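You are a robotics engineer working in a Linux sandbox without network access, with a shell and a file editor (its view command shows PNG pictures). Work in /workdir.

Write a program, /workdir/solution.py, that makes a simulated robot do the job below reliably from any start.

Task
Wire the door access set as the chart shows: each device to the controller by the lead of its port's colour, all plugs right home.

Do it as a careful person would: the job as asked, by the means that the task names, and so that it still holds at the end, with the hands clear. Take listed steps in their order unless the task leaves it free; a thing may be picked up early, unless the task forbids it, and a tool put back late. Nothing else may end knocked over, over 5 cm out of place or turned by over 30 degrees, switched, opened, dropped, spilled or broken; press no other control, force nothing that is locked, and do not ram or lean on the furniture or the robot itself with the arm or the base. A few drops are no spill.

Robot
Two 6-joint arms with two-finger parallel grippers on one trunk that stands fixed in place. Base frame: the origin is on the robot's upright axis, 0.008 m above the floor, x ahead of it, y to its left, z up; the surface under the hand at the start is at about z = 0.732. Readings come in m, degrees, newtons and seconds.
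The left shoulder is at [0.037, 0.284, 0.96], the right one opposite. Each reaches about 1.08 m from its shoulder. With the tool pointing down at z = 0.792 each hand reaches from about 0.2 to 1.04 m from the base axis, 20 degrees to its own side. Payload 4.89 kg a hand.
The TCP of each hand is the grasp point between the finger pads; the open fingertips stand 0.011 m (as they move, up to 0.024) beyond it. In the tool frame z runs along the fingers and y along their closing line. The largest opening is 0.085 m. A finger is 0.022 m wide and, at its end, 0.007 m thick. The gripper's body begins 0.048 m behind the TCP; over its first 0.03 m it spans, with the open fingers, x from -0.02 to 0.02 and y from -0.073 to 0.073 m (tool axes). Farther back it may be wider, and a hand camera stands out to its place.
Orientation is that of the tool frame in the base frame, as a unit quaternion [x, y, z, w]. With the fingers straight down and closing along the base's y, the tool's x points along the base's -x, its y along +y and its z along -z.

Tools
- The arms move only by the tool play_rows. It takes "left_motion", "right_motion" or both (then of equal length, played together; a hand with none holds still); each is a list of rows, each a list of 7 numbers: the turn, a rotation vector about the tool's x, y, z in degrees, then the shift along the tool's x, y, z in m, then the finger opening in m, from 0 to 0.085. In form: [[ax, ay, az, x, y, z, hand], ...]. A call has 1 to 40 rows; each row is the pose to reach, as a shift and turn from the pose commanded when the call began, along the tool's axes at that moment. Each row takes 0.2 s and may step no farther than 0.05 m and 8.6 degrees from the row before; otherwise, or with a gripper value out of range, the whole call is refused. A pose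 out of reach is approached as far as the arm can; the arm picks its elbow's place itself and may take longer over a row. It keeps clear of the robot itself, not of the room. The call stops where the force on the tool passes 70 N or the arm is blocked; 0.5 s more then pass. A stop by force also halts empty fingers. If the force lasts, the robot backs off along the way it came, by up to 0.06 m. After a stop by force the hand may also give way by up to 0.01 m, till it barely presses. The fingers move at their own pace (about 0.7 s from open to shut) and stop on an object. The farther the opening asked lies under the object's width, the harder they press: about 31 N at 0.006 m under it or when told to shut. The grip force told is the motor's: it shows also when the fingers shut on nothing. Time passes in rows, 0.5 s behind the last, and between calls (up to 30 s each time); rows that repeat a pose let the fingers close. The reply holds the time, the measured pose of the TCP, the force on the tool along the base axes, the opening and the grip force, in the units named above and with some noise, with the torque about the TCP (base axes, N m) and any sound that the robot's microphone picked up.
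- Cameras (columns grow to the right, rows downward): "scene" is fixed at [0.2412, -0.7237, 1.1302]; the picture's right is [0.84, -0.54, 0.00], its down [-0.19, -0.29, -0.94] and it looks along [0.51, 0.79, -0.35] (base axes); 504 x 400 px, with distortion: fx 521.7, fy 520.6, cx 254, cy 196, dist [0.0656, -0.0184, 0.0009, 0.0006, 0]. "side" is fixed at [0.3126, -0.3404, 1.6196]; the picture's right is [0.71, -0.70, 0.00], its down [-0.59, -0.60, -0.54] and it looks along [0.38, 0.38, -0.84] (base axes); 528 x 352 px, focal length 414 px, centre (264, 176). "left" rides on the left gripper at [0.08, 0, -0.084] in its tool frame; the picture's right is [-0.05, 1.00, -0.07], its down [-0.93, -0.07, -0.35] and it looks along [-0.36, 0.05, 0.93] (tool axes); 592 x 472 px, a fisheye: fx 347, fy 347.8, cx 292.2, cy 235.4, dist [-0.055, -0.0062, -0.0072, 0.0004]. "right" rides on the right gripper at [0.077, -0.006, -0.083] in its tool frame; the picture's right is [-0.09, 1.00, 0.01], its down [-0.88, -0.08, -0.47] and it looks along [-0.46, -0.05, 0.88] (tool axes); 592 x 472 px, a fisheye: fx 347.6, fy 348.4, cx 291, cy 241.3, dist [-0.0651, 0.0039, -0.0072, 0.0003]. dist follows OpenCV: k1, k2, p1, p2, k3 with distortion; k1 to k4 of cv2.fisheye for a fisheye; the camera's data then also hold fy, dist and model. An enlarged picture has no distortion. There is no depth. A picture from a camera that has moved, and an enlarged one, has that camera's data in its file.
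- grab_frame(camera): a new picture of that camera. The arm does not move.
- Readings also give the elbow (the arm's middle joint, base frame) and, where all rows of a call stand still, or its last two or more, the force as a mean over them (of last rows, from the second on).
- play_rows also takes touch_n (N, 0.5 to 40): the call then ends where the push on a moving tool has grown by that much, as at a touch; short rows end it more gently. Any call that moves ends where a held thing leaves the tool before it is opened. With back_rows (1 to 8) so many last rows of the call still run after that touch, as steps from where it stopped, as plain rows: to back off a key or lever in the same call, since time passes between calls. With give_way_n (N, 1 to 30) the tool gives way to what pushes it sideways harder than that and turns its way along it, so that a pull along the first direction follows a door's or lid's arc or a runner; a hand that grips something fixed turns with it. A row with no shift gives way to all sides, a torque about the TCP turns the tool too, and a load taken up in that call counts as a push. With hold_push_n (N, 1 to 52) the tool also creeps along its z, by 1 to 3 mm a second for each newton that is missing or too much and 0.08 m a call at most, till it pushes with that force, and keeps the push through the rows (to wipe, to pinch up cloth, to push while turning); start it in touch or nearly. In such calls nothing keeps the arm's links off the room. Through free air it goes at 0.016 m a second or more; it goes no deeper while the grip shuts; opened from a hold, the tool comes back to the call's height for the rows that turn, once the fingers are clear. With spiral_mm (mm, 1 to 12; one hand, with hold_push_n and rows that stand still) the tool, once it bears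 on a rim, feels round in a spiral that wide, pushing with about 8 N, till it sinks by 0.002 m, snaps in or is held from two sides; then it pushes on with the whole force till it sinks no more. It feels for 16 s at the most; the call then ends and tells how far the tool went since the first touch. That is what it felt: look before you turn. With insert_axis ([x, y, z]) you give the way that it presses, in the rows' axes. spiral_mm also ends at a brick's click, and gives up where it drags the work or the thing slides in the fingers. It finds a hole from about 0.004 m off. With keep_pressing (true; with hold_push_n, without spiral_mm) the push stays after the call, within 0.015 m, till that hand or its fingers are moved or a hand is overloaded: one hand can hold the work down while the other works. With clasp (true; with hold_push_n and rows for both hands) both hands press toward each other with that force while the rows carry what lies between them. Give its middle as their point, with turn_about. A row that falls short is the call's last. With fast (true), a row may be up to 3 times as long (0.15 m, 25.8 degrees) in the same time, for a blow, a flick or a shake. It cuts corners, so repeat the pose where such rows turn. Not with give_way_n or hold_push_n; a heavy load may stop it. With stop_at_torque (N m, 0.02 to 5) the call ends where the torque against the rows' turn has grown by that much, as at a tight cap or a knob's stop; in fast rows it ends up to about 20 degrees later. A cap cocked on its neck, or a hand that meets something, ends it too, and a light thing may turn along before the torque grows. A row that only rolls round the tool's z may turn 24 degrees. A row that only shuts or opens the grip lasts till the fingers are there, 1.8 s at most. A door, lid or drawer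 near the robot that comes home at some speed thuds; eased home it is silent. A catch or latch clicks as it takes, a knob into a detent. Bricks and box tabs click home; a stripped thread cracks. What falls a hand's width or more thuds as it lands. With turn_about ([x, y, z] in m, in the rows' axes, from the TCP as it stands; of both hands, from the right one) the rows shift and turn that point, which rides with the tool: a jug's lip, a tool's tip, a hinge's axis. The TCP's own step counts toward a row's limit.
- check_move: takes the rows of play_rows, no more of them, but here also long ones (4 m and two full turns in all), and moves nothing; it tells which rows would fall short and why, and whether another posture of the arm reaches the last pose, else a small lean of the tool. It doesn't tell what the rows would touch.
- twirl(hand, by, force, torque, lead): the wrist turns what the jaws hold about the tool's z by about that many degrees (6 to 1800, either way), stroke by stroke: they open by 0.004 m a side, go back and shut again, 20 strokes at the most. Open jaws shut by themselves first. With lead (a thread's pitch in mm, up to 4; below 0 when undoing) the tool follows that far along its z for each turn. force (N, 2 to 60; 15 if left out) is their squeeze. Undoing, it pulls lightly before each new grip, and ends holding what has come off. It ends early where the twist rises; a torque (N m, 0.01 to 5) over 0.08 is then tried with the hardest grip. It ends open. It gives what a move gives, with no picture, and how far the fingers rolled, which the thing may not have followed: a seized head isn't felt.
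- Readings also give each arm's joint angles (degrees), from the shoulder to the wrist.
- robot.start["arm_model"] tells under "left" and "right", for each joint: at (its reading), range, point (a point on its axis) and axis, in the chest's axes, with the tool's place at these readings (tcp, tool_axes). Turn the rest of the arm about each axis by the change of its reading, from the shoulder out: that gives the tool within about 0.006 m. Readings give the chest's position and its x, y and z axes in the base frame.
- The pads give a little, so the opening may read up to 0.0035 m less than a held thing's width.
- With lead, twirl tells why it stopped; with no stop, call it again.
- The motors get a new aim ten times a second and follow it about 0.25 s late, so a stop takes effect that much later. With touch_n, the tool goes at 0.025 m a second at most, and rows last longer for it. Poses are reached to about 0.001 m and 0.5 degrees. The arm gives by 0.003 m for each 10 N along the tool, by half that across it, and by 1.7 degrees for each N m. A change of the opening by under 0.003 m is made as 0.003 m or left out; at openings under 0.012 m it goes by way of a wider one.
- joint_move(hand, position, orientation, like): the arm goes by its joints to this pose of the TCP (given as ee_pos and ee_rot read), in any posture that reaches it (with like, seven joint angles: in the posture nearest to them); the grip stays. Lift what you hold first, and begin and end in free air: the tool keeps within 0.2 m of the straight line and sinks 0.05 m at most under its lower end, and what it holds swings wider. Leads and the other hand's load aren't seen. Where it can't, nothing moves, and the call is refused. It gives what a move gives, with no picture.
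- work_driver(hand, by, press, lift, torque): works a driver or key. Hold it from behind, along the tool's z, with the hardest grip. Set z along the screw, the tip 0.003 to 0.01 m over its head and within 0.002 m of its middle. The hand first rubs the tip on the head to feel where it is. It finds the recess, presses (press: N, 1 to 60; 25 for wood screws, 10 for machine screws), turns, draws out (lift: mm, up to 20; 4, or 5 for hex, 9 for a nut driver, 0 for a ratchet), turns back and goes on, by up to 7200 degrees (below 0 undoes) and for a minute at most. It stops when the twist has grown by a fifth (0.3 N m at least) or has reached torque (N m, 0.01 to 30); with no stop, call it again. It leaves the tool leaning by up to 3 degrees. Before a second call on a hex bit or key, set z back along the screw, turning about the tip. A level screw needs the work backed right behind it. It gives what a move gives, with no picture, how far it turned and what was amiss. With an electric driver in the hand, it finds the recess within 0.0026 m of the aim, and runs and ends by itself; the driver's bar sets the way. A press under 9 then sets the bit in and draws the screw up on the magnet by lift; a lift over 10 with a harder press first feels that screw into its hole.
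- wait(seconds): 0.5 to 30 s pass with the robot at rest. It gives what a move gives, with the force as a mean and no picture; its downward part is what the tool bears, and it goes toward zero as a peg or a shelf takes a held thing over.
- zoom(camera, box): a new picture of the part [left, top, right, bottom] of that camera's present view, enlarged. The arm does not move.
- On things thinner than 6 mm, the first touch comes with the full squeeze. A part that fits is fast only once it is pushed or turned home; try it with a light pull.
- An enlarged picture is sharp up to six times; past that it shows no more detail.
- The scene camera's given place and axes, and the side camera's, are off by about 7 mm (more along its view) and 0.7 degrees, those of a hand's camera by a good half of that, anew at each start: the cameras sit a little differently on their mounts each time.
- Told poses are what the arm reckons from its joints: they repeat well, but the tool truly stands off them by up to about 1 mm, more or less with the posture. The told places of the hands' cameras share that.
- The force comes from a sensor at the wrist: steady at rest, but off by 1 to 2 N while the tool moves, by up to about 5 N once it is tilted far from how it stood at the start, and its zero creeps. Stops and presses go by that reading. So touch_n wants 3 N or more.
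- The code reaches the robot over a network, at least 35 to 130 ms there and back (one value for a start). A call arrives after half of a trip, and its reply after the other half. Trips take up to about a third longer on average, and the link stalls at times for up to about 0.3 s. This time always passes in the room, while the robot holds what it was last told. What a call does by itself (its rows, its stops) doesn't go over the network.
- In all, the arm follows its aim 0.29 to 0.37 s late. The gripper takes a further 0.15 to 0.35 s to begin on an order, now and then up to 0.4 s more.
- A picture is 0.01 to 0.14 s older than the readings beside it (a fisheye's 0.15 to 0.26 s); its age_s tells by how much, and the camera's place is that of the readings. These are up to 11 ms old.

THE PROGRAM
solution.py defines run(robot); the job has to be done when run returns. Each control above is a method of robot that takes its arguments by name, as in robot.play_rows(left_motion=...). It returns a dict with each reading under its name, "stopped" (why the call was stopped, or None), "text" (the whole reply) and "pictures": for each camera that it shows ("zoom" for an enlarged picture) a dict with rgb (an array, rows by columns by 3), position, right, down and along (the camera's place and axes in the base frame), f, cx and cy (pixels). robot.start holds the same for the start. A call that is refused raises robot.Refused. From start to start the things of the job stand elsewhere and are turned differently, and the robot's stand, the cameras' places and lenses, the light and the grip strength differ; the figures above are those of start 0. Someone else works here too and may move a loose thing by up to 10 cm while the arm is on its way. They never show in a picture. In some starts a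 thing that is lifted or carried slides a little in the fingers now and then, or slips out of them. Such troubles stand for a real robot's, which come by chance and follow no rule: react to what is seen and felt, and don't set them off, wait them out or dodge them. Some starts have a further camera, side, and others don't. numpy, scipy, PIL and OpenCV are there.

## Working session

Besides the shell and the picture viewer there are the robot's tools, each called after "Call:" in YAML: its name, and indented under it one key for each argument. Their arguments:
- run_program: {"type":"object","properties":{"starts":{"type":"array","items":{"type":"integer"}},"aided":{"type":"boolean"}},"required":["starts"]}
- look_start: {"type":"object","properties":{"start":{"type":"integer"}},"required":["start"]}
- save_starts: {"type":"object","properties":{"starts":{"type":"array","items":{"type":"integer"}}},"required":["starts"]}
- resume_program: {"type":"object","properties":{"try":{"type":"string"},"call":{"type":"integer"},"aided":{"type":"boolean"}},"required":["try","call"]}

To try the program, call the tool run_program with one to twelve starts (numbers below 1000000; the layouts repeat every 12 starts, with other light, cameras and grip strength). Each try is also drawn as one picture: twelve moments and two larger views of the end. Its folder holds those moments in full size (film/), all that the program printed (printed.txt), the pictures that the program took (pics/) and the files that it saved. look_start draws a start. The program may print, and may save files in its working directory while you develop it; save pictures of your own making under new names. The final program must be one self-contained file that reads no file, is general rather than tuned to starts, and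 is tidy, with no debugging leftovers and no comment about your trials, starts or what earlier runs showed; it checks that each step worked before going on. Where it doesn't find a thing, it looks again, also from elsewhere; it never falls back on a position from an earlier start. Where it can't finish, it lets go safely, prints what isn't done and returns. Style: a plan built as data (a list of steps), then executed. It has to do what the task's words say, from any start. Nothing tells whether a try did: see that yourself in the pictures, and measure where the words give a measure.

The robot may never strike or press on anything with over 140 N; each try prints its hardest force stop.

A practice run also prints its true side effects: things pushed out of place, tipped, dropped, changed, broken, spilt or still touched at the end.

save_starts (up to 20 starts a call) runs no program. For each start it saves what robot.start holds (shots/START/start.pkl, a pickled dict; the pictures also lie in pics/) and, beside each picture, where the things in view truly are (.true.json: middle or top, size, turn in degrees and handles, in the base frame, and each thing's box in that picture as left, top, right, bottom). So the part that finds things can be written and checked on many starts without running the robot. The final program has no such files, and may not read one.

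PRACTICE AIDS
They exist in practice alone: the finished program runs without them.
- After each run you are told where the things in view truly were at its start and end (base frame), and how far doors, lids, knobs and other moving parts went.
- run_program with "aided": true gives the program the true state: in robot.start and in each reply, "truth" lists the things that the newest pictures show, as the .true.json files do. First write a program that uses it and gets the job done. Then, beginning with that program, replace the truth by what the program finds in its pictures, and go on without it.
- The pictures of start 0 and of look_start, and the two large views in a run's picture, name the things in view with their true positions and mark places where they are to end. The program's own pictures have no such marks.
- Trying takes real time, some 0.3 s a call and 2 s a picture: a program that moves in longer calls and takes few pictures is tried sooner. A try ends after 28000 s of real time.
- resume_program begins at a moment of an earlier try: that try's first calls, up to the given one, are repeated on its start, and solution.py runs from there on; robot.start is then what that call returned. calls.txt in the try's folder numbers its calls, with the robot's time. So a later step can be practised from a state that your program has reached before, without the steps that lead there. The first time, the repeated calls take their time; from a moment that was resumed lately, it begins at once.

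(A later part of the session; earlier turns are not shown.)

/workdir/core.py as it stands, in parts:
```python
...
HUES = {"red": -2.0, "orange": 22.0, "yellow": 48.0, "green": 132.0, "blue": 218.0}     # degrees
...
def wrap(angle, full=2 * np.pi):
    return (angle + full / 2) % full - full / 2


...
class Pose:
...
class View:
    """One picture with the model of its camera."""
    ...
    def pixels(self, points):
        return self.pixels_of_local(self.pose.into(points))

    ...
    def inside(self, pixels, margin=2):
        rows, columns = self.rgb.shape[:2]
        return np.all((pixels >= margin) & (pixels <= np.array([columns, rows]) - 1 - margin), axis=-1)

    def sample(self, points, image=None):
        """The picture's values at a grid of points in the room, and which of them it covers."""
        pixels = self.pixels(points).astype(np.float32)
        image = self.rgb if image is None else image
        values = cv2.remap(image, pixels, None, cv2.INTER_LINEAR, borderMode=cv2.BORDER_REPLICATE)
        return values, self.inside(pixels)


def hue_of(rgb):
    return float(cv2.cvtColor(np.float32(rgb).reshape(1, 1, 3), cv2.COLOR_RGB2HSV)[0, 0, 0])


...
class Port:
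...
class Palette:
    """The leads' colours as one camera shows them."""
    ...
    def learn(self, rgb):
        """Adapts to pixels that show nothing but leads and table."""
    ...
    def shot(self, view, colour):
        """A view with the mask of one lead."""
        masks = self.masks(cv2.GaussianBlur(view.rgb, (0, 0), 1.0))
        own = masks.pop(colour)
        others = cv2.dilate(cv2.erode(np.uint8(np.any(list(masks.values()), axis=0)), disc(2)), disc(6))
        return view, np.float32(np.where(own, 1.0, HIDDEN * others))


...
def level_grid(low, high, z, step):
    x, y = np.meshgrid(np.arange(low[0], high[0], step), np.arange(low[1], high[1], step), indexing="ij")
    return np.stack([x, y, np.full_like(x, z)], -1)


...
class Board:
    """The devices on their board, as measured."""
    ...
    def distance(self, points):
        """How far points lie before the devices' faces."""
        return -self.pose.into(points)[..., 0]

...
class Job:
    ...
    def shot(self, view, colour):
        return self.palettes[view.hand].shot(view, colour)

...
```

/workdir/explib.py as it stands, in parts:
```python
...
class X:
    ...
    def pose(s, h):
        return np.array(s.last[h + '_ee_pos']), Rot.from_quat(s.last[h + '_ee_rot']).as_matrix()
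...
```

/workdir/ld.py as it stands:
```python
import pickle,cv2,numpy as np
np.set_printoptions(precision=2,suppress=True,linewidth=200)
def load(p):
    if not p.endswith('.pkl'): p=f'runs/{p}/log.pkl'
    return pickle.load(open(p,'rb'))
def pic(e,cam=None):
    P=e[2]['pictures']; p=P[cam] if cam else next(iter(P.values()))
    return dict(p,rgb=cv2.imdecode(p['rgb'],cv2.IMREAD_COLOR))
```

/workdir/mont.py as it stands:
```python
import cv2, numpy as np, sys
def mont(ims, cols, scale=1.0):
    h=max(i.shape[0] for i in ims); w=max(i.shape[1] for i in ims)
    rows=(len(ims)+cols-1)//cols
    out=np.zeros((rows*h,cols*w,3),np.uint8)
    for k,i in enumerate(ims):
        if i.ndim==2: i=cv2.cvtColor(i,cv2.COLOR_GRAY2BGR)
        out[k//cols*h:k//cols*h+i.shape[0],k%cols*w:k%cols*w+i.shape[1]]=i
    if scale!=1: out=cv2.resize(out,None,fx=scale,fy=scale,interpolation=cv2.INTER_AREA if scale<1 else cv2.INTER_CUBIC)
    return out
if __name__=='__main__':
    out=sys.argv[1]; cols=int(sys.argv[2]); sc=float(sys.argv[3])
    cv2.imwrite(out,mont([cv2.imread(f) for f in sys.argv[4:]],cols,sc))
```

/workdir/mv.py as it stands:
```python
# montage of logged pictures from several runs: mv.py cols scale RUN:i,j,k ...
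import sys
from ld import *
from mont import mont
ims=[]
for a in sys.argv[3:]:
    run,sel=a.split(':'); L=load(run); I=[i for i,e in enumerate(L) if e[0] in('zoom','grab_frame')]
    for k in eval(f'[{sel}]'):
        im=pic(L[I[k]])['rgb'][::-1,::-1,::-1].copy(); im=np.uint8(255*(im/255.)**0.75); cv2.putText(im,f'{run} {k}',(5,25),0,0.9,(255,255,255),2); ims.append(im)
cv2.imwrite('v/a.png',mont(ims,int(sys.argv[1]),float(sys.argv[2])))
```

```bash
cd /workdir && sed -n 385,466p src/f_job.py; grep -E "examine|TROUBLE|choose" runs/021_start479055/notes.txt | tail -44 | cut -c1-140 | awk 'NR%1==0' | grep -v choose
```

```text
            move.held = None
            raise Trouble("the plug slipped out of the fingers")
        if stopped:
            raise Snag("the lead is caught")

    def lift(self, move):
        """Lifts the plug over the plugs that stick in their ports, first drawing its tip from under a cable."""
        arm = move.arm
        drawn = arm.aim.shifted(0.003 * UP - 0.025 * move.tip_covered * move.grip.place.axes[:, 0])
        rise = max(0.015, self.board.table + self.board.half[2] + LIFT - (drawn * move.held).at[2])
        lifted = backed(drawn, rise / np.cos(move.grip.lean))
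        back = max(0.0, 0.055 - self.board.distance((lifted * move.held).at))
        self.take_along(move, drawn, lifted, lifted.shifted(-back * self.board.pose.axes[:, 0]))

    # ------------------------------------------------------------ laying a plug down

    def free_place(self, move, near, yaw):
        """The pose close to a point at which the plug lies clear of the leads, also of those still to be plugged in."""
        ground, board = self.map_at(near), self.board
        cables, solids = ground.obstacles(move.plug, self.others(move.plug))
        room = cv2.distanceTransform(np.uint8(ground.seen & ~cables & ~solids), cv2.DIST_L2, 5) * ground.step
        places, ahead = ground.grid[::4, ::4].reshape(-1, 3), heading(yaw)[:, 0]
        clear = np.min([ground.values(room, places + ahead * along) + spare
                        for along, spare in ((-0.01, 0.0), (0.006, 0.0), (0.026, 0.016))], axis=0)
        burial = sum(board.burial(port, places) for port in self.ports if not port.filled and port is not move.port)
        cost = (np.linalg.norm((places - near)[:, :2], axis=1) + 6 * np.clip(0.025 - clear, 0, None)
                + 5 * np.clip(abs(board.distance(places) - 0.14) - 0.065, 0, None) + 0.03 * burial)
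        return Pose(places[cost.argmin()], heading(yaw))

    def set_down(self, move, place, height):
        above = place.shifted(height * UP) * move.held.inverse()
        self.take_along(move, above)
        move.arm.go(above.shifted(-height * UP), step=0.005, touch_n=5)

    def draw_out(self, move):
        """Pulls the plug by its cable to where it lies free."""
        now, away = move.arm.pose * move.held, -move.grip.place.axes[:, 0]
        place = self.free_place(move, now.at + 0.05 * away, now.yaw)
        note("drawout", f"by {mm(place.at - now.at)}")  # DEV
        self.take_along(move, move.arm.aim.shifted(0.004 * UP + 0.03 * away))
        self.set_down(move, Pose(np.r_[place.at[:2], now.at[2]], now.axes), 0.01)

    def lay_out(self, move):
        """Lays the lifted plug where it is free and points at the board; one with a flat tip on its broad face."""
        now = move.arm.pose * move.held
        near = (now.at + move.port.pose.out([-0.12, 0, 0])) / 2
        place = self.free_place(move, near, np.clip(now.yaw, -0.3, 0.3))
        note("layout", f"by {mm(place.at - now.at)}")  # DEV
        if move.plug.colour in FLAT_TIPS:
            tilt = -np.clip(move.twist, -0.95, 0.95)
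            place = place.shifted(0.015 * abs(tilt) * UP).rolled(tilt)
        self.set_down(move, place, self.board.table + self.board.half[2] + LIFT - place.at[2])

    def put_away(self, move, snagged):
        """Gets a plug that is still held back onto the table: to a free place, or else to where it came from."""
        arm = move.arm
        if not snagged:
            with contextlib.suppress(Trouble):
                self.take_along(move, self.over_port(move) * move.held.inverse())
                return self.lay_out(move)
        height = max(0.0, arm.pose.at[2] - move.grip.tool.at[2])
        arm.go(backed(move.grip.tool, height), step=0.02, touch_n=15)
        arm.go(backed(arm.aim, -height), step=0.005, touch_n=5)

    def let_go(self, move, gently):
        """Opens the fingers and draws the hand up; gently, where a cable may hang on it."""
        arm = move.arm
        arm.aim = arm.pose
        if arm.asked_width == 0.0:
            arm.go(arm.aim, width=arm.width + (0.008 if move.port.filled else 0.015), rest=1)
            arm.aim = arm.pose
        for height in (0.08, 0.15) if gently else (0.08,):
            for _ in range(4):
                rise = max(0.0, self.board.table + height + FINGER_TIP - arm.pose.at[2])
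                feel = {"touch_n": 8} if gently else {}
                if not arm.go(backed(arm.aim, rise / -arm.aim.axes[2, 2]), step=0.015, **feel):
                    break
                note("HOOKED", f"F {arm.force}")  # DEV
                arm.go(arm.aim.shifted(0.02 * unit(arm.force * [1, 1, 0])), width=0.035, step=0.005, touch_n=8)

    # ------------------------------------------------------------ plugging in

446 p83 examine q 1.00 z -0.1 ypr [-13.0, -0.6, 0.4]
516 p86 TROUBLE the plug did not snap home
542 p90 examine q 0.92 z 8.6 ypr [4.3, -28.0, -31.4]
575 p95 examine q 0.92 z 5.6 ypr [1.6, -20.2, -12.1]
604 p100 examine q 1.00 z 4.4 ypr [-2.8, -16.1, -2.3]
634 p105 examine q 1.00 z 3.7 ypr [-4.9, -14.9, -4.2]
674 p110 examine q 1.00 z 3.5 ypr [-8.4, -15.6, -3.1]
705 p115 examine q 1.00 z 3.6 ypr [-9.6, -14.6, -2.9]
745 p120 examine q 1.00 z 3.5 ypr [-11.1, -15.2, -3.4]
776 p125 examine q 1.00 z 3.8 ypr [-12.1, -15.4, -3.2]
818 p130 examine q 1.00 z 3.8 ypr [-12.5, -15.1, -3.4]
829 p130 TROUBLE the lead is caught
856 p134 examine q 1.00 z 3.5 ypr [-18.5, -15.5, -3.6]
898 p139 examine q 1.00 z 3.4 ypr [-14.8, -14.8, 0.8]
929 p144 examine q 1.00 z 3.2 ypr [-13.5, -15.0, -0.1]
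960 p149 examine q 1.00 z 3.1 ypr [-12.6, -14.9, -3.5]
1001 p154 examine q 1.00 z 3.6 ypr [-12.7, -14.4, -2.6]
1032 p159 examine q 1.00 z 3.5 ypr [-12.2, -15.2, -3.0]
1073 p164 examine q 1.00 z 3.5 ypr [-11.4, -15.2, -3.8]
1103 p169 examine q 1.00 z 3.6 ypr [-11.6, -14.7, -3.2]
1144 p174 examine q 1.00 z 3.3 ypr [-11.6, -15.2, -3.8]
1175 p179 examine q 1.00 z 3.5 ypr [-11.6, -14.8, -3.3]
1217 p184 examine q 1.00 z 3.4 ypr [-11.4, -14.9, -3.5]
```

```bash
cd /workdir && python3 mv.py 4 0.42 021_start479055:67,79,84,85,86,89,90,91,99,100,101,140 && cp v/a.png v/b.png
```

```text
(no output)
```

View /workdir/v/b.png

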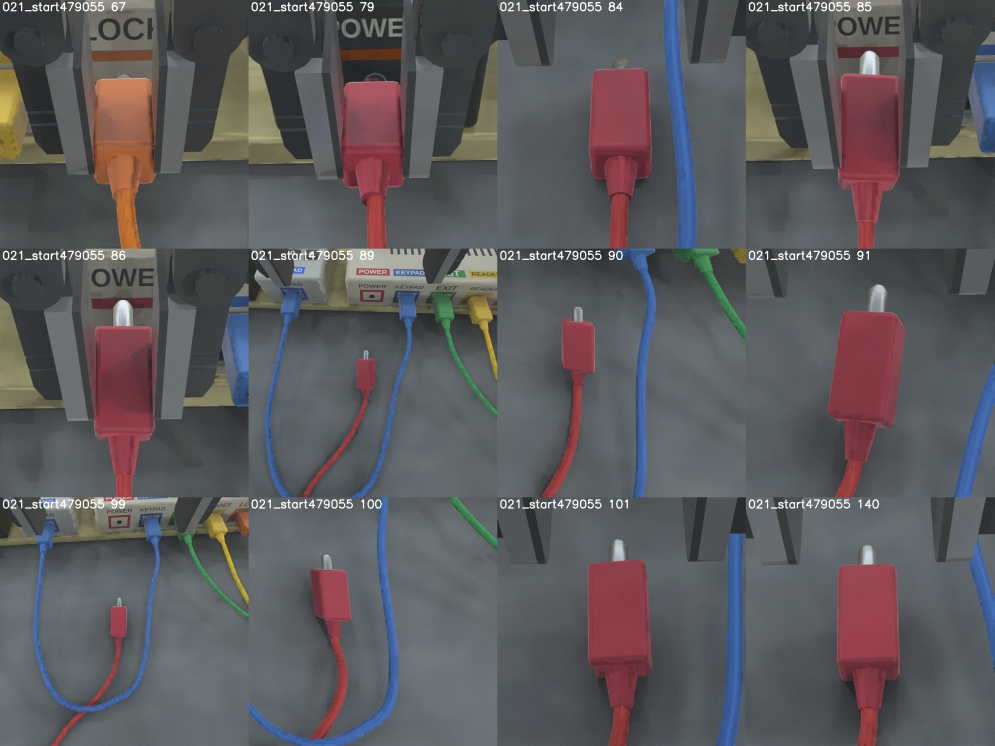

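```bash
cd /workdir && grep -vE " carry | down | inspect " runs/021_start978296/notes.txt | sed -n '/choose red/,$p' | cut -c1-150 | head -75; python3 mv.py 4 0.42 021_start978296:26,27 >/dev/null; python3 sv.py 3 021_start978296:[0,4,8,10,12,20]
```

```text
254 p56 choose red port of the device left to_port True at [0.769 0.197] yaw 60 bury 1.1 tangle 0.2 first 0.2
261 p58 examine q 0.77 z -0.7 ypr [64.6, -1.8, 98.0]
261 p58 grip body cost 2.5 at [-0.2, -5.1, 0.7] open 26.1 lean 0.2 entry [0.0, 0.0, 0.0] tip False to_port True
265 p59 approach q 0.68 moved [0.0, -0.8, 0.5] z -1.5 ypr [63.7, -0.5, 98.1]
270 p59 shut w 15.2 F [0.2 0.1 1.2] held [-0.5, -0.2, 21.8] grip 40.2
281 p60 hold q 0.60 by [1.1, 0.2, 5.4] [0.1, -22.4, -0.6]
281 p60 TROUBLE the plug has shifted in the fingers
283 p60 layout by [-25.6, -18.2, -53.7]
300 p62 loose r0.98 r0.98 g0.99 g0.99 b0.99 b0.99
300 p62 choose red port of the device left to_port True at [0.798 0.263] yaw 42 bury 1.1 tangle 0.0 first 0.2
306 p64 examine q 0.73 z -0.8 ypr [41.2, 0.2, -0.3]
306 p64 grip body cost 1.6 at [0.0, 0.0, -5.1] open 26.1 lean 0.2 entry [0.0, 0.0, 0.0] tip False to_port True
310 p65 approach q 0.76 moved [0.0, 0.4, 0.0] z -0.7 ypr [41.2, 0.5, 0.2]
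315 p65 shut w 15.2 F [0.  0.3 1.4] held [-0.7, -0.6, 20.2] grip 39.6
323 p66 hold q 0.67 by [-0.0, 0.1, -0.6] [0.0, 1.2, 0.0]
334 p66 push 8.6:1 6.9:6 5.4:13 4.6:17 3.6:22 0.3:16! -0.6:20 -0.7:26 side [1. 6.] 
341 p68 loose r0.95 g1.00 g0.99 b0.99 b0.98
341 p68 choose red port of the controller left to_port True at [0.848 0.012] yaw -30 bury 0.0 tangle 0.0 first 2.1
347 p70 examine q 0.06 z 0.3 ypr [-30.6, 1.1, 0.2]
347 p70 TROUBLE the plug is not where it was seen
351 p72 loose r0.96 g0.99 g0.99 b1.00 b0.99
351 p72 choose red port of the controller left to_port True at [0.848 0.012] yaw -30 bury 0.0 tangle 0.0 first 2.1
357 p74 examine q 0.08 z 0.5 ypr [-31.5, 2.6, 0.8]
357 p74 TROUBLE the plug is not where it was seen
361 p76 loose r0.97 g1.00 g0.99 b0.99 b0.99
361 p76 choose red port of the controller left to_port True at [0.848 0.012] yaw -30 bury 0.0 tangle 0.0 first 2.0
368 p78 examine q 0.07 z -0.1 ypr [-32.1, 2.9, -0.3]
368 p78 TROUBLE the plug is not where it was seen
371 p80 loose r0.95 g0.99 g0.99 b0.99 b0.98
371 p80 choose blue port of the controller left to_port True at [0.818 0.341] yaw 48 bury 0.1 tangle 0.0 first 0.2
378 p82 examine q 0.96 z -0.5 ypr [48.7, -0.4, 0.9]
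378 p82 grip body cost 0.4 at [-2.0, -0.1, -5.3] open 26.2 lean 0.36 entry [0.0, 0.0, 0.0] tip False to_port True
381 p83 approach q 0.96 moved [-0.4, 0.1, -0.3] z -0.8 ypr [48.4, 0.2, 0.2]
386 p83 shut w 15.2 F [0.1 0.4 1.3] held [-2.2, -0.7, 22.6] grip 40.1
401 p84 hold q 0.87 by [0.2, 0.0, -0.9] [0.0, 0.6, -0.0]
414 p84 push 12.2:0 9.4:6 6.4:7 4.7:12 4.6:20 2.1:14 0.2:16! 0.1:24 0.0:32 side [5. 5.] 
422 p86 loose r0.93 g0.99 g0.99 b0.98
422 p86 choose blue port of the device left to_port True at [0.816 0.339] yaw 72 bury 0.0 tangle 0.0 first 0.2
428 p88 examine q 0.98 z -0.6 ypr [75.2, -0.2, 1.7]
428 p88 grip body cost 0.4 at [-2.0, -0.2, -5.2] open 26.4 lean 0.2 entry [0.0, 0.0, 0.0] tip False to_port True
431 p89 approach q 0.99 moved [-0.3, -0.1, -0.1] z -0.7 ypr [75.1, -0.1, 0.4]
436 p89 shut w 15.2 F [ 0.  -0.1  1.1] held [-2.6, 0.1, 21.3] grip 39.7
446 p90 hold q 0.85 by [0.1, 0.2, -0.8] [0.1, 0.2, -0.0]
455 p90 push 12.2:0 9.5:3 6.7:4 4.7:9 0.2:8! -0.3:16 -0.3:25 side [3. 6.] 
462 p92 loose r0.95 g0.99 g0.99
462 p92 choose red port of the controller left to_port True at [0.848 0.011] yaw -30 bury 0.0 tangle 0.0 first 4.1
468 p94 examine q 0.16 z 0.3 ypr [-32.0, 2.4, -1.2]
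468 p94 TROUBLE the plug is not where it was seen
473 p96 loose r0.96 g1.00 g0.99
473 p96 choose red port of the controller left to_port True at [0.848 0.012] yaw -30 bury 0.0 tangle 0.0 first 6.1
480 p98 examine q 0.04 z 0.1 ypr [-31.5, 2.1, -0.2]
480 p98 TROUBLE the plug is not where it was seen
484 p100 loose r0.96 g0.99 g0.99
484 p100 choose green port of the controller right to_port True at [ 0.801 -0.226] yaw -48 bury 2.2 tangle 0.5 first 1.9
492 p102 examine q 0.98 z -0.4 ypr [-49.8, 0.3, -2.0]
492 p102 grip body cost 2.9 at [-2.0, 0.2, -5.4] open 26.5 lean 0.2 entry [0.0, 0.0, 0.0] tip True to_port True
495 p103 approach q 0.98 moved [0.0, -0.1, 0.1] z -0.3 ypr [-49.7, 0.4, -0.5]
501 p103 shut w 15.2 F [-3.3 -1.8  5.8] held [-2.1, 0.4, 23.1] grip 40.0
517 p104 hold q 0.61 by [0.2, 1.6, 0.4] [0.2, 0.3, 0.0]
531 p104 push 13.3:-1 10.7:3 6.7:3 4.9:9 1.9:9! 0.4:15 0.3:21 0.3:28 side [-3.  5.] 
539 p106 loose r0.76 g0.99
539 p106 choose green port of the device right to_port True at [ 0.771 -0.272] yaw -90 bury 0.0 tangle 0.5 first 0.2
547 p108 examine q 0.99 z 0.2 ypr [-90.5, 0.1, -0.9]
547 p108 grip body cost 0.4 at [-2.0, 0.1, -6.0] open 26.2 lean 0.2 entry [0.0, 0.0, 0.0] tip False to_port True
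550 p109 approach q 0.99 moved [-0.0, 0.0, -0.8] z -0.6 ypr [-90.4, 0.2, -0.6]
556 p109 shut w 15.2 F [-1.8  0.2  0. ] held [-3.0, 0.0, 20.6] grip 39.8
565 p110 hold q 0.75 by [-0.2, 2.1, 0.2] [0.1, 0.2, -0.0]
580 p110 push 13.9:4 13.7:15 8.1:4 6.2:6 3.2:10 1.4:10! 0.6:12 0.5:20 0.5:28 side [2. 6.] 
588 p112 loose r0.79
588 p112 choose red port of the controller left to_port True at [ 0.805 -0.007] yaw -66 bury 0.0 tangle 0.0 first 6.2
595 p114 examine q 0.32 z 0.8 ypr [-66.5, 1.5, 86.4]
595 p114 grip sweep cost 4.4 at [-1.8, -6.7, -0.4] open 21.0 lean 0.36 entry [11.0, -19.1, 0.0] tip True to_port True
599 p115 approach q 0.22 moved [0.3, -0.0, -0.1] z 0.8 ypr [-65.6, 3.0, 84.8]
599 p115 TROUBLE the plug does not lie as it did
609 p117 loose r0.80
```

View /workdir/v/a.png

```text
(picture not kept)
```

```bash
cd /workdir && ls src && cat src/c_*.py
```

```text
a_base.py
b_ports.py
c_plugs.py
d_arm.py
e_site.py
f_job.py

# ---------------------------------------------------------------- finding the plugs

BODY_HALF = np.array([0.015, 0.008, 0.007])     # a plug's body; its x points to the tip
BODY_ROUNDING = 0.0021
BOOT_LENGTH = 0.012
BOOT_RADIUS = 0.0046
TIP_LENGTH = {"red": 0.0095, "orange": 0.0095, "yellow": 0.013, "green": 0.014, "blue": 0.013}
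FLAT_TIPS = ("yellow", "blue")
SATURATIONS = {"red": 0.67, "orange": 0.74, "yellow": 0.75, "green": 0.5, "blue": 0.6}
HIDDEN = 0.4                                    # a mask's value where another lead is in the way
BOX = np.array(list(itertools.product((-1.0, 1.0), repeat=3)))


class Palette:
    """The leads' colours as one camera shows them."""

    def __init__(self):
        self.hues, self.saturations = dict(HUES), dict(SATURATIONS)

    def masks(self, rgb):
        hue, saturation, value = np.moveaxis(cv2.cvtColor(np.float32(rgb), cv2.COLOR_RGB2HSV), -1, 0)
        off = np.array([abs(wrap(hue - own, 360)) for own in self.hues.values()])
        nearest, vivid = off.argmin(0), saturation * value > 10
        return {colour: (nearest == k) & vivid & (off[k] < (30 if colour in ("green", "blue") else 16))
                & (saturation > self.saturations[colour] - 0.2) for k, colour in enumerate(self.hues)}

    def learn(self, rgb):
        """Adapts to pixels that show nothing but leads and table."""
        hsv = cv2.cvtColor(np.float32(rgb), cv2.COLOR_RGB2HSV)
        for _ in range(3):
            for colour, mask in self.masks(rgb).items():
                mask = ndimage.binary_erosion(mask)
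                if mask.sum() > 200:
                    self.hues[colour] = HUES[colour] + np.median(wrap(hsv[mask][:, 0] - HUES[colour], 360))
                    self.saturations[colour] = np.median(hsv[mask][:, 1])

    def shot(self, view, colour):
        """A view with the mask of one lead."""
        masks = self.masks(cv2.GaussianBlur(view.rgb, (0, 0), 1.0))
        own = masks.pop(colour)
        others = cv2.dilate(cv2.erode(np.uint8(np.any(list(masks.values()), axis=0)), disc(2)), disc(6))
        return view, np.float32(np.where(own, 1.0, HIDDEN * others))


@dataclass(eq=False)
class Plug:
    colour: str
    pose: Pose
    quality: float = 0.0

    @property
    def cant(self):
        """How far it is rolled from lying on one of its faces."""
        return wrap(self.pose.roll, np.pi / 2)


def disc(radius):
    return cv2.getStructuringElement(cv2.MORPH_ELLIPSE, (2 * round(radius) + 1,) * 2)


def plug_template(yaw, slant, step, size):
    """Weights that answer to a lying plug's outline in a picture laid on the table."""
    def shadow(points):
        points = points @ heading(yaw).T
        flat = (points[:, :2] - points[:, 2:] * slant) / step + size // 2
        canvas = np.zeros((size, size), np.uint8)
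        return cv2.fillConvexPoly(canvas, cv2.convexHull(np.int32(np.rint(flat[:, ::-1] * 8))), 1, shift=3)

    def grown(mask, by):
        return cv2.dilate(mask, disc(by / step)) > 0

    body = shadow(BOX * (BODY_HALF - 0.0012))
    boot = shadow(BOX * [0.007, 0.0015, 0.001] - [BODY_HALF[0] + 0.007, 0, 0])
    border = grown(body, 0.005) & ~grown(body, 0.002) & ~grown(boot, 0.003)
    boot = (boot > 0) & (body == 0)
    return np.float32(0.75 * body / body.sum() + 0.25 * boot / max(boot.sum(), 1) - 0.9 * border / border.sum())


def spot_plugs(mask, grid, eye, colour):
    """Rough poses of the plugs in one colour's mask, which lies on a level grid seen from eye."""
    step = float(np.linalg.norm(grid[1, 0] - grid[0, 0]))
    axes = heading(yaw_of(grid[1, 0] - grid[0, 0]))
    thick = cv2.distanceTransform(cv2.morphologyEx(np.uint8(mask), cv2.MORPH_CLOSE, disc(0.003 / step)), cv2.DIST_L2, 5)
    blobs = ndimage.label(ndimage.binary_dilation(thick > 0.0042 / step, iterations=round(0.008 / step)))[0]
    size = round(0.07 / step) | 1
    yaws = np.radians(np.arange(-180, 180, 6))
    found = []
    for part in ndimage.find_objects(blobs):
        part = tuple(slice(max(0, s.start - size // 2), s.stop + size // 2) for s in part)
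        ray = (grid[part].mean((0, 1)) - eye) @ axes
        patch = np.float32(mask[part])
        scores = np.array([cv2.filter2D(patch, -1, plug_template(yaw, ray[:2] / ray[2], step, size),
                                        borderType=cv2.BORDER_CONSTANT) for yaw in yaws])
        best = scores.max(0)
        for row, column in np.argwhere((best == ndimage.maximum_filter(best, round(0.012 / step))) & (best > 0.45)):
            pose = Pose(grid[part][row, column], axes @ heading(yaws[scores[:, row, column].argmax()]))
            found.append(Plug(colour, pose, float(best[row, column])))
    return distinct(found)


def distinct(plugs):
    """The best plugs first, without those that would overlap a better one."""
    kept = []
    for plug in sorted(plugs, key=lambda plug: -plug.quality):
        if not any((abs(other.pose.into(plug.pose.at)[:2]) < (0.024, 0.013)).all() for other in kept):
            kept.append(plug)
    return kept


def outline(view, pose, scale):
    """A plug's outline in a view, but for the part at its boot.

    Gives points on the body's core, which the rounding surrounds, and the outline's directions there,
    both in the plug's frame.
    """
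    eye, spacing = pose.into(view.pose.at), 0.0005
    corners = BOX * (BODY_HALF - BODY_ROUNDING) * scale
    ring = corners[ConvexHull(view.pixels(pose.out(corners))).vertices]
    points, directions = [], []
    for a, b, c in zip(ring, np.roll(ring, -1, axis=0), np.roll(ring, -2, axis=0)):
        sight = unit(b - eye)
        coming, going = (edge - sight * (edge @ sight) for edge in (b - a, c - b))
        shares = np.linspace(0, 1, int(np.linalg.norm(coming) / spacing))[:, None]
        bend = np.arccos(np.clip(unit(coming) @ unit(going), -1, 1))
        turns = np.linspace(0, 1, int(bend * BODY_ROUNDING / spacing) + 2)[1:-1, None]
        points += [a + shares * (b - a), b + 0 * turns]
        directions += [unit(b - a) + 0 * shares, unit(unit(coming) * (1 - turns) + unit(going) * turns)]
    points, directions = np.vstack(points), np.vstack(directions)
    places, normals = outward(view, pose, points, directions)
    boot = pose.out(np.outer(-BODY_HALF[0] - np.linspace(0.0, 0.02, 9), [1.0, 0, 0])) - view.pose.at
    rays = unit(places + normals * BODY_ROUNDING - view.pose.at)
    free = np.linalg.norm(np.cross(rays[:, None], boot), axis=2).min(1) > BOOT_RADIUS
    return points[free], directions[free]


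def outward(view, pose, points, directions):
    """Outline points in the room, and the outline's outward normals across the lines of sight."""
    places = pose.out(points)
    normals = unit(np.cross(directions @ pose.axes.T, places - view.pose.at))
    return places, normals * np.sign(np.sum(normals * (places - pose.at), axis=1, keepdims=True))


def outline_rays(view, mask, pose, scale, reach, usable):
    """Rays to the borders of the mask that lie within reach of the usable part of the expected outline."""
    points, directions = outline(view, pose, scale)
    places, normals = outward(view, pose, points, directions)
    wanted = usable(places, normals) if usable else np.ones(len(points), bool)
    step, pad = 0.00008, 10
    offsets = np.arange(-round(reach / step) - pad, round(reach / step) + pad + 1) * step
    lines = places[:, None] + normals[:, None] * (offsets + BODY_ROUNDING * scale)[None, :, None]
    values, seen = view.sample(lines, mask)
    values = ndimage.uniform_filter1d(values, 5, axis=1)
    inside, clear = values > 0.5, np.roll(abs(values - HIDDEN) > 0.01, -7, axis=1)
    border = (inside[:, :-1] & (~inside & seen & clear)[:, 1:])[:, pad:-pad]
    nearest = np.where(border, abs(offsets[pad:-pad - 1]), 1.0).argmin(1) + pad
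    slope = np.linalg.norm(ndimage.gaussian_filter1d(np.float32(view.sample(lines)[0]), 1.2, axis=1, order=1), axis=2)
    near = nearest[:, None] + np.arange(-8, 6)
    weights = np.take_along_axis(slope, near, axis=1)
    weights = np.clip(weights - weights.max(1, keepdims=True) * 0.6, 0, None) + 1e-9
    edges = places + normals * ((weights * offsets[near]).sum(1) / weights.sum(1) + BODY_ROUNDING * scale)[:, None]
    visible = wanted & clear[:, len(offsets) // 2]
    keep = visible & border.any(1)
    return points[keep], directions[keep], unit(edges - view.pose.at)[keep], max(visible.sum(), 0.7 * wanted.sum())


def fit_plug(shots, guess, spread, scale, reaches=(0.003, 0.002, 0.001, 0.0007), usable=None):
    """Fits a plug's body to its outline in the shots (view, mask); spread tells how far the guess may be off.

    The last shot is taken as exact, the others may have been taken from a little beside their told places.
    """
    spread = np.r_[spread, np.full(3 * len(shots) - 3, 0.0004)]
    change, share = np.zeros(len(spread)), 0.0

    def poses(scaled):
        values = scaled * spread
        pose = guess.pose.nudged(values[:6])
        return [pose.shifted(shift) for shift in values[6:].reshape(-1, 3)] + [pose]

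    def misfits(scaled, edges):
        result = []
        for (view, _), pose, (points, directions, rays, _) in zip(shots, poses(scaled), edges):
            places, normals = outward(view, pose, points, directions)
            depths = np.linalg.norm(places - view.pose.at, axis=1)
            sharpness = np.minimum(1.0, 0.00015 * view.focal[0] / depths)
            result.append((np.sum(normals * rays, axis=1) * depths - BODY_ROUNDING * scale) * sharpness)
        return np.concatenate(result)

    def residuals(scaled, edges, reach):
        misfit = misfits(scaled, edges)
        return np.r_[misfit / np.sqrt(1 + (misfit / (0.4 * reach)) ** 2) / max(0.0004, 0.4 * reach), scaled]

    for reach in reaches:
        found = [outline_rays(view, mask, pose, scale, reach, usable) for (view, mask), pose in zip(shots, poses(change))]
        change = least_squares(residuals, change, args=(found, reach), method="lm", max_nfev=12 * len(spread)).x
        share = np.sum(abs(misfits(change, found)) < 0.00025) / max(1, sum(edge[-1] for edge in found))
    return Plug(guess.colour, poses(change)[-1], float(share))


def overlap(shots, pose, scale):
    """How well a pose's outline has the masks just inside it and not just outside it."""
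    offsets = np.array([-0.003, -0.0018, -0.0006, 0.0006, 0.0018, 0.003])
    scores = []
    for view, mask in shots:
        places, normals = outward(view, pose, *outline(view, pose, scale))
        lines = places[:, None] + normals[:, None] * (BODY_ROUNDING + offsets[:, None])
        scores.append(np.mean(view.sample(lines, mask)[0] * -np.sign(offsets)))
    return 2 * np.mean(scores)


def fit_loose_plug(shots, guess, scale):
    """Fits a plug that may also be propped up, tilted, rolled or reversed, on the first view's line of sight."""
    spread = [0.003, 0.003, 0.003, 0.2, 0.15, 0.1]
    best = fit_plug(shots, guess, spread, scale)
    if best.quality < 0.8:
        sight, level = unit(shots[0][0].pose.at - guess.pose.at), heading(guess.pose.yaw)
        poses = [Pose(guess.pose.at + sight * rise, level @ turn([0, pitch, 0]) @ turn([roll, 0, 0]))
                 for rise in np.arange(0.0, 0.045, 0.003) for pitch in (-0.4, -0.2, 0.0, 0.2, 0.4)
                 for roll in (0.0, -0.5, 0.5, np.pi / 2) if rise > 0.012 * abs(pitch) - 0.001]
        for pose in sorted(poses, key=lambda pose: -overlap(shots, pose, scale))[:3]:
            fit = fit_plug(shots, Plug(guess.colour, pose), spread, scale)
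            best = fit if fit.quality > best.quality + 0.05 else best
    beyond = np.outer(BODY_HALF[0] + np.linspace(0.004, 0.018, 8), [1.0, 0, 0])[None]
    ahead, behind = (np.mean([view.sample(best.pose.out(way * beyond), mask)[0] for view, mask in shots])
                     for way in (1, -1))
    if ahead > behind + 0.3:
        return fit_plug(shots, Plug(best.colour, best.pose.nudged([0, 0, 0, 0, 0, np.pi])), spread, scale)
    return best


def fit_held_plug(shot, guess, tool, scale, play, good):
    """Fits a plug between the fingers; unless the fit is good, also as if it had slid, pitched or rolled."""
    def off_the_pads(places, normals):
        x, _, z = tool.into(places).T
        return (abs(x) > FINGER_HALF + 0.001) | (z > FINGER_TIP + 0.001) | (abs(normals @ tool.axes[:, 1]) < 0.75)

    best = fit_plug([shot], guess, [play, 0.001, 0.002, 0.01, 0.1, 0.01], scale, usable=off_the_pads)
    if best.quality < good or best.pose.angle_to(guess.pose) > 0.1:
        slides = (-0.006, -0.003, 0.0, 0.003, 0.006)
        poses = [Pose(guess.pose.at + tool.axes @ [x, 0, z], turn(tool.axes[:, 1] * pitch) @ guess.pose.axes).rolled(roll)
                 for x in slides for z in slides for pitch in (-0.4, -0.2, 0.0, 0.2, 0.4)
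                 for roll in (0.0, -0.3, 0.3, -0.7, 0.7, -1.3, 1.3)]
        for pose in sorted(poses, key=lambda pose: -overlap([shot], pose, scale))[:6]:
            fit = fit_plug([shot], Plug(guess.colour, pose), [0.002, 0.001, 0.002, 0.1, 0.1, 0.03], scale,
                           usable=off_the_pads)
            best = fit if fit.quality > best.quality + 0.05 else best
    return best


def level_grid(low, high, z, step):
    x, y = np.meshgrid(np.arange(low[0], high[0], step), np.arange(low[1], high[1], step), indexing="ij")
    return np.stack([x, y, np.full_like(x, z)], -1)
```

```bash
cd /workdir && cat > rj.py <<'E'
# rebuilds board, palettes and views from a dev log
from ld import *
import core as C
class Run:
    def __init__(s,run):
        s.L=L=load(run); s.n=n=[e[1] for e in L if e[1].get('tag')=='ports'][0]
        s.ports=[C.Port(c,C.Pose(a,R),o) for c,o,a,R in n['ports']]; s.board=C.Board(s.ports,n['scale'])
        s.I=[i for i,e in enumerate(L) if e[0] in('zoom','grab_frame')]
        first=[k for k,i in enumerate(s.I) if L[i][0]=='grab_frame'][:2]; s.pal={}; b=s.board; s.first={}
        for k in first:
            v=s.view(k); lo,hi=(-0.08,.66) if v.hand=='left' else (-.66,.08)
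            g=C.level_grid((b.pose.at[0]-.36,lo),(b.pose.at[0]+.1,hi),b.table+b.half[2],.001)
            s.pal[v.hand]=C.Palette(); rgb,seen=v.sample(g); s.pal[v.hand].learn(rgb*(seen&(b.distance(g)>.02))[...,None]); s.first[v.hand]=(v,g)
    def view(s,k):
        e=s.L[s.I[k]]; h=e[1]['camera']; return C.View(pic(e),h,s.n['fixes'][h])
E
python3 - <<'E'
from rj import *
from mont import mont
R=Run('021_start978296')
for h,p in R.pal.items(): print(h,{c:(round(float(p.hues[c]),1),round(float(p.saturations[c]),2)) for c in p.hues})
ims=[]
for k in (59,60,66,69,70,115):
    v=R.view(k); _,m=R.pal[v.hand].shot(v,'red')
    ims+=[v.rgb[::-1,::-1,::-1].copy(),np.uint8(255*m[::-1,::-1])]
    hsv=cv2.cvtColor(np.float32(cv2.GaussianBlur(v.rgb,(0,0),1)),cv2.COLOR_RGB2HSV); h=C.wrap(hsv[...,0],360)
    sel=(abs(h+8)<22)&(hsv[...,1]>.3); sel=C.ndimage.binary_erosion(sel,iterations=14)
    print(k,np.percentile(h[sel],[5,50,95]),np.percentile(hsv[sel][:,1],[5,50,95]),np.percentile(hsv[sel][:,2],[5,50,95]))
cv2.imwrite('v/a.png',mont(ims,4,0.45))
E
```

```text
left {'red': (-9.5, 0.64), 'orange': (13.6, 0.58), 'yellow': (42.1, 0.64), 'green': (132.0, 0.5), 'blue': (218.3, 0.62)}
right {'red': (-2.0, 0.67), 'orange': (19.8, 0.63), 'yellow': (46.3, 0.62), 'green': (135.0, 0.46), 'blue': (218.0, 0.6)}
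59 [-2.37  1.6   2.5 ] [0.64 0.67 0.72] [ 88. 111. 118.]
60 [-2.73  2.28  4.29] [0.51 0.6  0.71] [ 88. 106. 137.]
66 [-2.82  2.14  3.75] [0.53 0.6  0.72] [ 82. 108. 133.]
69 [2.37 2.47 3.24] [0.66 0.67 0.68] [ 99. 110. 112.]
70 [1.2  2.77 4.05] [0.67 0.69 0.72] [ 68.  97. 109.]
115 [-3.    2.61  3.53] [0.6  0.63 0.71] [ 74. 111. 119.]
```

View /workdir/v/a.png

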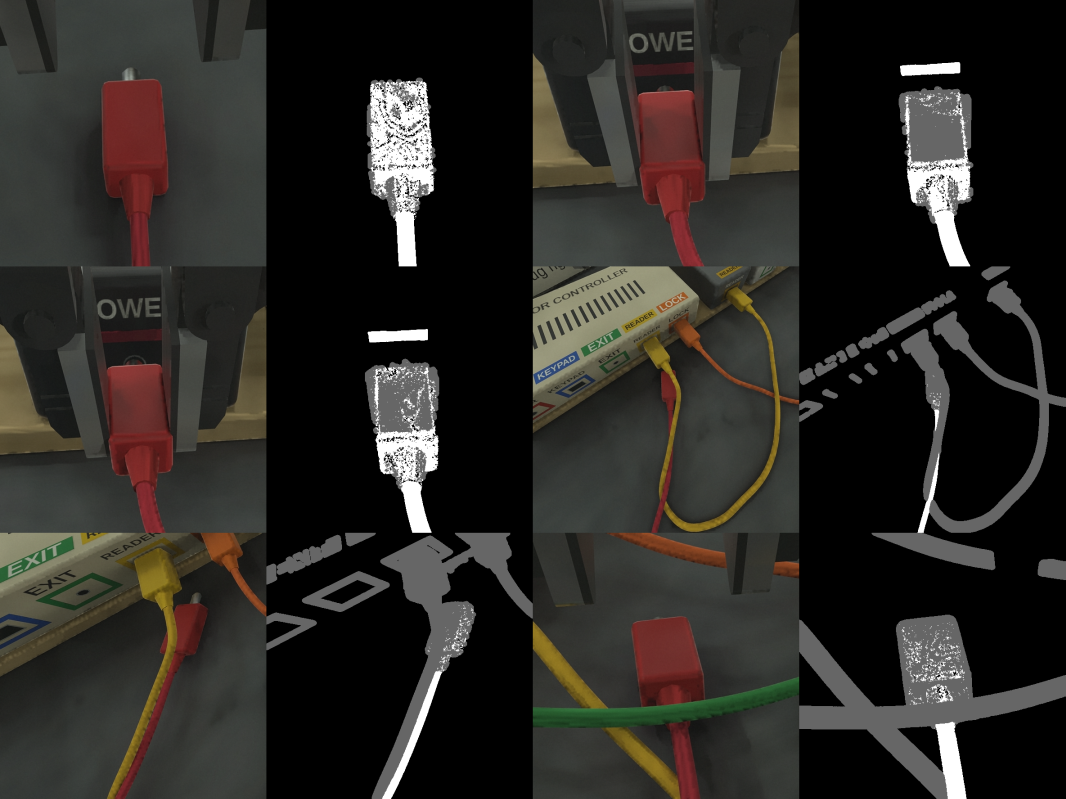

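```bash
cd /workdir && cat > h1.py <<'E'
from rj import *
import glob,re
from multiprocessing import Pool
def grey(v):
    a=np.float32(v.rgb[::4,::4]).reshape(-1,3); mx=a.max(1); s=(mx-a.min(1))/(mx+1); a=a[(s<.3)&(mx>25)]
    return np.median(a/a.mean(1,keepdims=True),0)
def one(run):
    R=Run(run); L=R.L; k=-1; out=[]; colour=None
    for i,e in enumerate(L):
        if e[0] in('zoom','grab_frame'): k+=1
        if e[0]!='note': continue
        t=e[1]['tag']
        if t=='choose': colour=e[1]['text'].split()[0]
        if t=='loose':
            for v in (R.view(k-1),R.view(k)):
                for c,at,yaw in e[1]['plugs']:
                    px=v.pixels(at)
                    if v.inside(px,60) and abs(at[1]-v.pose.at[1])<.25:
                        u,w=np.int32(np.rint(px)); out.append((run,v.hand,c,'wide',k,np.median(v.rgb[w-2:w+3,u-2:u+3].reshape(-1,3),0),grey(v)))
        if t in('examine','approach','hold','inspect'):
            c=e[1]['text'].split()[0] if t=='inspect' else colour
            v=R.view(k); h,w=v.rgb.shape[:2]
            out.append((run,v.hand,c,t,k,np.median(v.rgb[h//2-15:h//2+15,w//2-15:w//2+15].reshape(-1,3),0),grey(v)))
    return out,{(run,h):(p.hues,p.saturations) for h,p in R.pal.items()}
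if __name__=='__main__':
    runs=[f.split('/')[1] for p in('010','013','021') for f in sorted(glob.glob(f'runs/{p}_*/log.pkl'))]
    with Pool(4) as p: res=p.map(one,runs)
    pickle.dump(res,open('data/hues.pkl','wb'))
E
nproc; OMP_NUM_THREADS=1 python3 h1.py && python3 - <<'E'
from rj import *
res=pickle.load(open('data/hues.pkl','rb'))
H=lambda c:C.wrap(C.hue_of(c),360)
for out,pal in res:
    if '978296' in out[0][0]:
        for r in out:
            if r[2] in('red','orange') and r[4]<75 and r[1]=='left': print(r[1:5],r[5],round(H(r[5]),1),r[6],round(H(r[5]/r[6]),1))
E
```

```text
2
('left', 'red', 'wide', 27) [136.  44.  56.] -7.8 [0.96 1.   1.04] -6.0
('left', 'red', 'wide', 27) [136.  45.  57.] -7.9 [0.96 1.   1.04] -6.0
('left', 'red', 'wide', 33) [132.  42.  53.] -7.3 [0.96 1.   1.04] -5.6
('left', 'red', 'wide', 33) [131.  45.  57.] -8.4 [0.96 1.   1.04] -6.4
('left', 'red', 'wide', 35) [137.  46.  58.] -7.9 [0.97 0.99 1.04] -6.1
('left', 'red', 'wide', 35) [40. 40. 42.] -120.0 [0.97 0.99 1.04] -14.6
('left', 'red', 'wide', 37) [132.  43.  54.] -7.4 [0.98 0.99 1.03] -6.0
('left', 'red', 'wide', 37) [129.  44.  55.] -7.8 [0.98 0.99 1.03] -6.3
('left', 'orange', 'wide', 37) [112.  63.  45.] 16.1 [0.98 0.99 1.03] 16.7
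('left', 'red', 'wide', 43) [134.  45.  57.] -8.1 [0.96 1.   1.04] -6.1
('left', 'red', 'wide', 43) [137.  45.  57.] -7.8 [0.96 1.   1.04] -6.0
('left', 'red', 'wide', 50) [133.  45.  57.] -8.2 [0.96 1.   1.04] -6.2
('left', 'red', 'wide', 50) [132.  43.  54.] -7.4 [0.96 1.   1.04] -5.6
('left', 'red', 'wide', 56) [121.  41.  52.] -8.2 [0.96 1.   1.04] -6.2
('left', 'red', 'wide', 56) [121.  38.  48.] -7.2 [0.96 1.   1.04] -5.4
('left', 'red', 'examine', 58) [51. 52. 50.] 90.0 [0.97 1.04 0.99] -17.9
('left', 'red', 'approach', 59) [112.  40.  38.] 1.6 [0.98 1.04 0.98] -0.1
('left', 'red', 'hold', 60) [105.  51.  48.] 3.2 [1.   1.03 0.97] 0.0
('left', 'red', 'wide', 62) [97. 30. 38.] -7.2 [0.96 1.   1.04] -5.4
('left', 'red', 'wide', 62) [120.  38.  48.] -7.3 [0.96 1.   1.04] -5.5
('left', 'red', 'examine', 64) [57. 60. 57.] 120.0 [0.98 1.04 0.98] -15.8
('left', 'red', 'approach', 65) [105.  40.  38.] 1.8 [0.98 1.04 0.99] 0.1
('left', 'red', 'hold', 66) [110.  51.  48.] 2.9 [1.   1.03 0.97] -0.0
('left', 'red', 'wide', 68) [123.  40.  48.] -5.8 [0.96 1.   1.04] -4.1
('left', 'red', 'examine', 70) [44. 45. 41.] 75.0 [1.   1.04 0.96] 29.6
('left', 'red', 'wide', 72) [109.  34.  42.] -6.4 [0.96 0.99 1.04] -4.7
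('left', 'red', 'examine', 74) [43. 44. 40.] 75.0 [1.   1.04 0.96] 30.8
```

```bash
cd /workdir && python3 - <<'E'
from rj import *
import warnings; warnings.simplefilter('ignore')
res=pickle.load(open('data/hues.pkl','rb'))
H=lambda c:C.wrap(C.hue_of(c),360)
S=lambda c:(c.max()-c.min())/c.max()
def med(out,h,c,kinds,f=H):
    v=[f(r[5]) for r in out if r[1] in h and r[2]==c and r[3] in kinds and S(r[5])>.3 and abs(C.wrap(H(r[5])-C.HUES[c],360))<22]
    return np.median(v) if v else np.nan
print('run  | per colour: palL palR  wideL wideR  zoomL zoomR')
for out,pal in res:
    run=out[0][0]; s=f'{run[9:]:>7}'
    for c in('red','orange','yellow'):
        s+=' |'+''.join(f'{v:4.0f}' for v in [pal[run,'left'][0][c],pal[run,'right'][0][c]]+[med(out,[h],c,k) for k in(['wide'],['approach','inspect']) for h in C.HANDS]).replace('nan','  .')
    s+=' | dS'+''.join(f"{100*min(med(out,[h],c,['hold'],S)-pal[run,h][1][c] for h in C.HANDS if np.isfinite(med(out,[h],c,['hold'],S))):4.0f}" for c in C.HUES)
    print(s)
E
```

```text
run  | per colour: palL palR  wideL wideR  zoomL zoomR
    120 |  -1  -1  -3  -3   4   4 |  22  21   .  19   .  21 |  45  44   .  42   .  42 | dS   2   5  11  -4  -8
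    121 |  -1  -6  -2   .  -5   . |  20  18  21  19   .  20 |  44  45  45  46   .  46 | dS -12  -5  -1  -4 -12
    122 |   1   3   1   3   3   3 |  23  25  24  25   .  26 |  48  50  49  51   .  52 | dS  -5  -7   1   2  -5
    123 |   1  -2  -1   .   1   . |  20  28  21  28  23  23 |  43  48  44   .  49  47 | dS  -7  -1  -1   3   5
    124 |   3   0   2  -1   6   . |  23  21  24  20   .  25 |  46  42  47  43   .  48 | dS -10 -10  -5  -7 -14
    125 |   4   5   6   7   6   . |  22  26   .  29   .  26 |  46  49  50  53   .  50 | dS  -8 -10  -6  -8 -10
    126 |   6   0   8   0   5   . |  27  18  27  22   .  25 |  47  41  50  44  46  46 | dS  -1   2   3  -1  -5
    127 | -10  -2 -11   .  -4   . |  22  21   .  22   .  20 |  44  49  45  49   .  45 | dS -12 -10  -4 -16 -13
    128 |  -4  -2  -2  -6  -1   . |  15  17  17  19   .  22 |  40  43  42  45  49  48 | dS -10  -1  -1  -3  -2
    129 |  -2  -2   0   .   2   . |  19  22  22  24   .  22 |  44  47  47  50  45  47 | dS  -7  -4   1  -8  -9
    130 |  -1   3   1   3  -1   . |  20  25  22  27   .  22 |  42  50  45  52  47  47 | dS -10 -11  -8 -10  -4
    131 |  -1 -10  -2 -11  -8   . |  22  18  21  17   .  18 |  47  46  46  45   .  45 | dS  -6  -6   4   0   5
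   2400 |   2   3   3   4   6   6 |  22  23   .  26   .  26 |  42  47   .  48   .  50 | dS  -9   0   4  -9 -15
   2413 |   6   6   6   .   7   . |  25  23  26  24   .  26 |  49  44  50  45   .  49 | dS  -9  -9  -3  -8 -15
   2426 |  -6  -4  -7  -5  -2  -1 |  19  20  19  19   .  21 |  46  45  46  45   .  44 | dS -12  -3  -4  -7 -19
   2439 |  -1  -2  -4   .   4   . |  19  23  19  23  25  24 |  44  48  45   .  50  48 | dS -11 -10 -13 -11 -12
   2452 |   2   2   3   2   1   . |  21  21  23  23   .  20 |  44  42  46  44   .  41 | dS  -5  -5   2  -7 -13
   2465 |  -5   2  -8   1  -2   . |  22  21   .  20   .  20 |  40  41  40  40   .  44 | dS  -6 -12  -6  -3  -8
   2478 |  -1  -8  -2  -9  -9   . |  22  19  22  17   .  16 |  50  45  48  43  43  41 | dS  -5  -1  -3   0  -5
   2491 |  -2  -2  -2   .  -4   . |  22  17   .  18   .  18 |  46  42  47  43   .  43 | dS  -6 -12  -5 -11 -12
   2504 |  -3  -2  -1  -5 -10   . |  20  20  23  21   .  17 |  48  47  50  48  43  43 | dS  -8  -8  -4 -11  -2
   2517 |  -5  -2  -4   .  -4   . |  17  18  19  19   .  19 |  41  39  43  41  42  41 | dS  -9  -9  -6  -9 -10
   2530 |  -5  -2  -5  -4  -2   . |  19  17  20  17   .  20 |  44  40  45  41  43  41 | dS  -2  -4  -0 -11  -4
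   2543 |   2   4   2   4   3   . |  21  23  23  24   .  25 |  43  44  44  46   .  48 | dS  -4  -4   4   1  -7
 329614 |  -4  -2  -1   0  -0   . |  22  20  22  21   .  21 |  45  41  47  42  45  42 | dS   1  -6   1  -1  -2
 404560 |   6  -1   6  -0   1   . |  20  21  23  23   .  22 |  39  46  43  49   .  47 | dS -11   2   7  -1  -7
 411146 |   5   7   6   8   5   6 |  25  25  26  27   .  24 |  49  48  51  50   .  45 | dS   2   3   5  -4  -8
 474849 |  -2  -2  -1   .   4   . |  21  24  22  25   .  26 |  45  47  45  50  48  50 | dS  -8  -6  -3  -4  -8
 479055 |  -5  -2  -5   .  -8   . |  21  25  21  24  19  19 |  48  48  49   .  47  43 | dS  -4 -11  -8 -11  -2
 498300 |   0   0  -1   0  -0  -1 |  22  19   .  20   .  19 |  39  40   .  41   .  39 | dS  -4   1   6  -7  -9
 560586 |  -7   2  -7   2   2   . |  20  22  19  24   .  25 |  45  47  47  49  52  50 | dS  -5  -4  -1  -5  -2
 613405 |   6   0   8   .   5   . |  22  21  25  23   .  23 |  42  44  46  47   .  45 | dS  -6   2   4  -6 -10
 849859 |   4  -2   4   .  -2   . |  22  21   .  22   .  21 |  48  44  49  45   .  47 | dS -10  -9   2  -5  -8
 975143 |   2  -4   1  -5  -5   . |  21  18  22  19   .  18 |  44  41  46  42   .  41 | dS -10 -14 -10 -10  -8
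 978296 | -10  -2  -7   0   2   . |  14  20  16  23   .  23 |  42  46  45  48  48  49 | dS  -8   2   4  -1 -10
```

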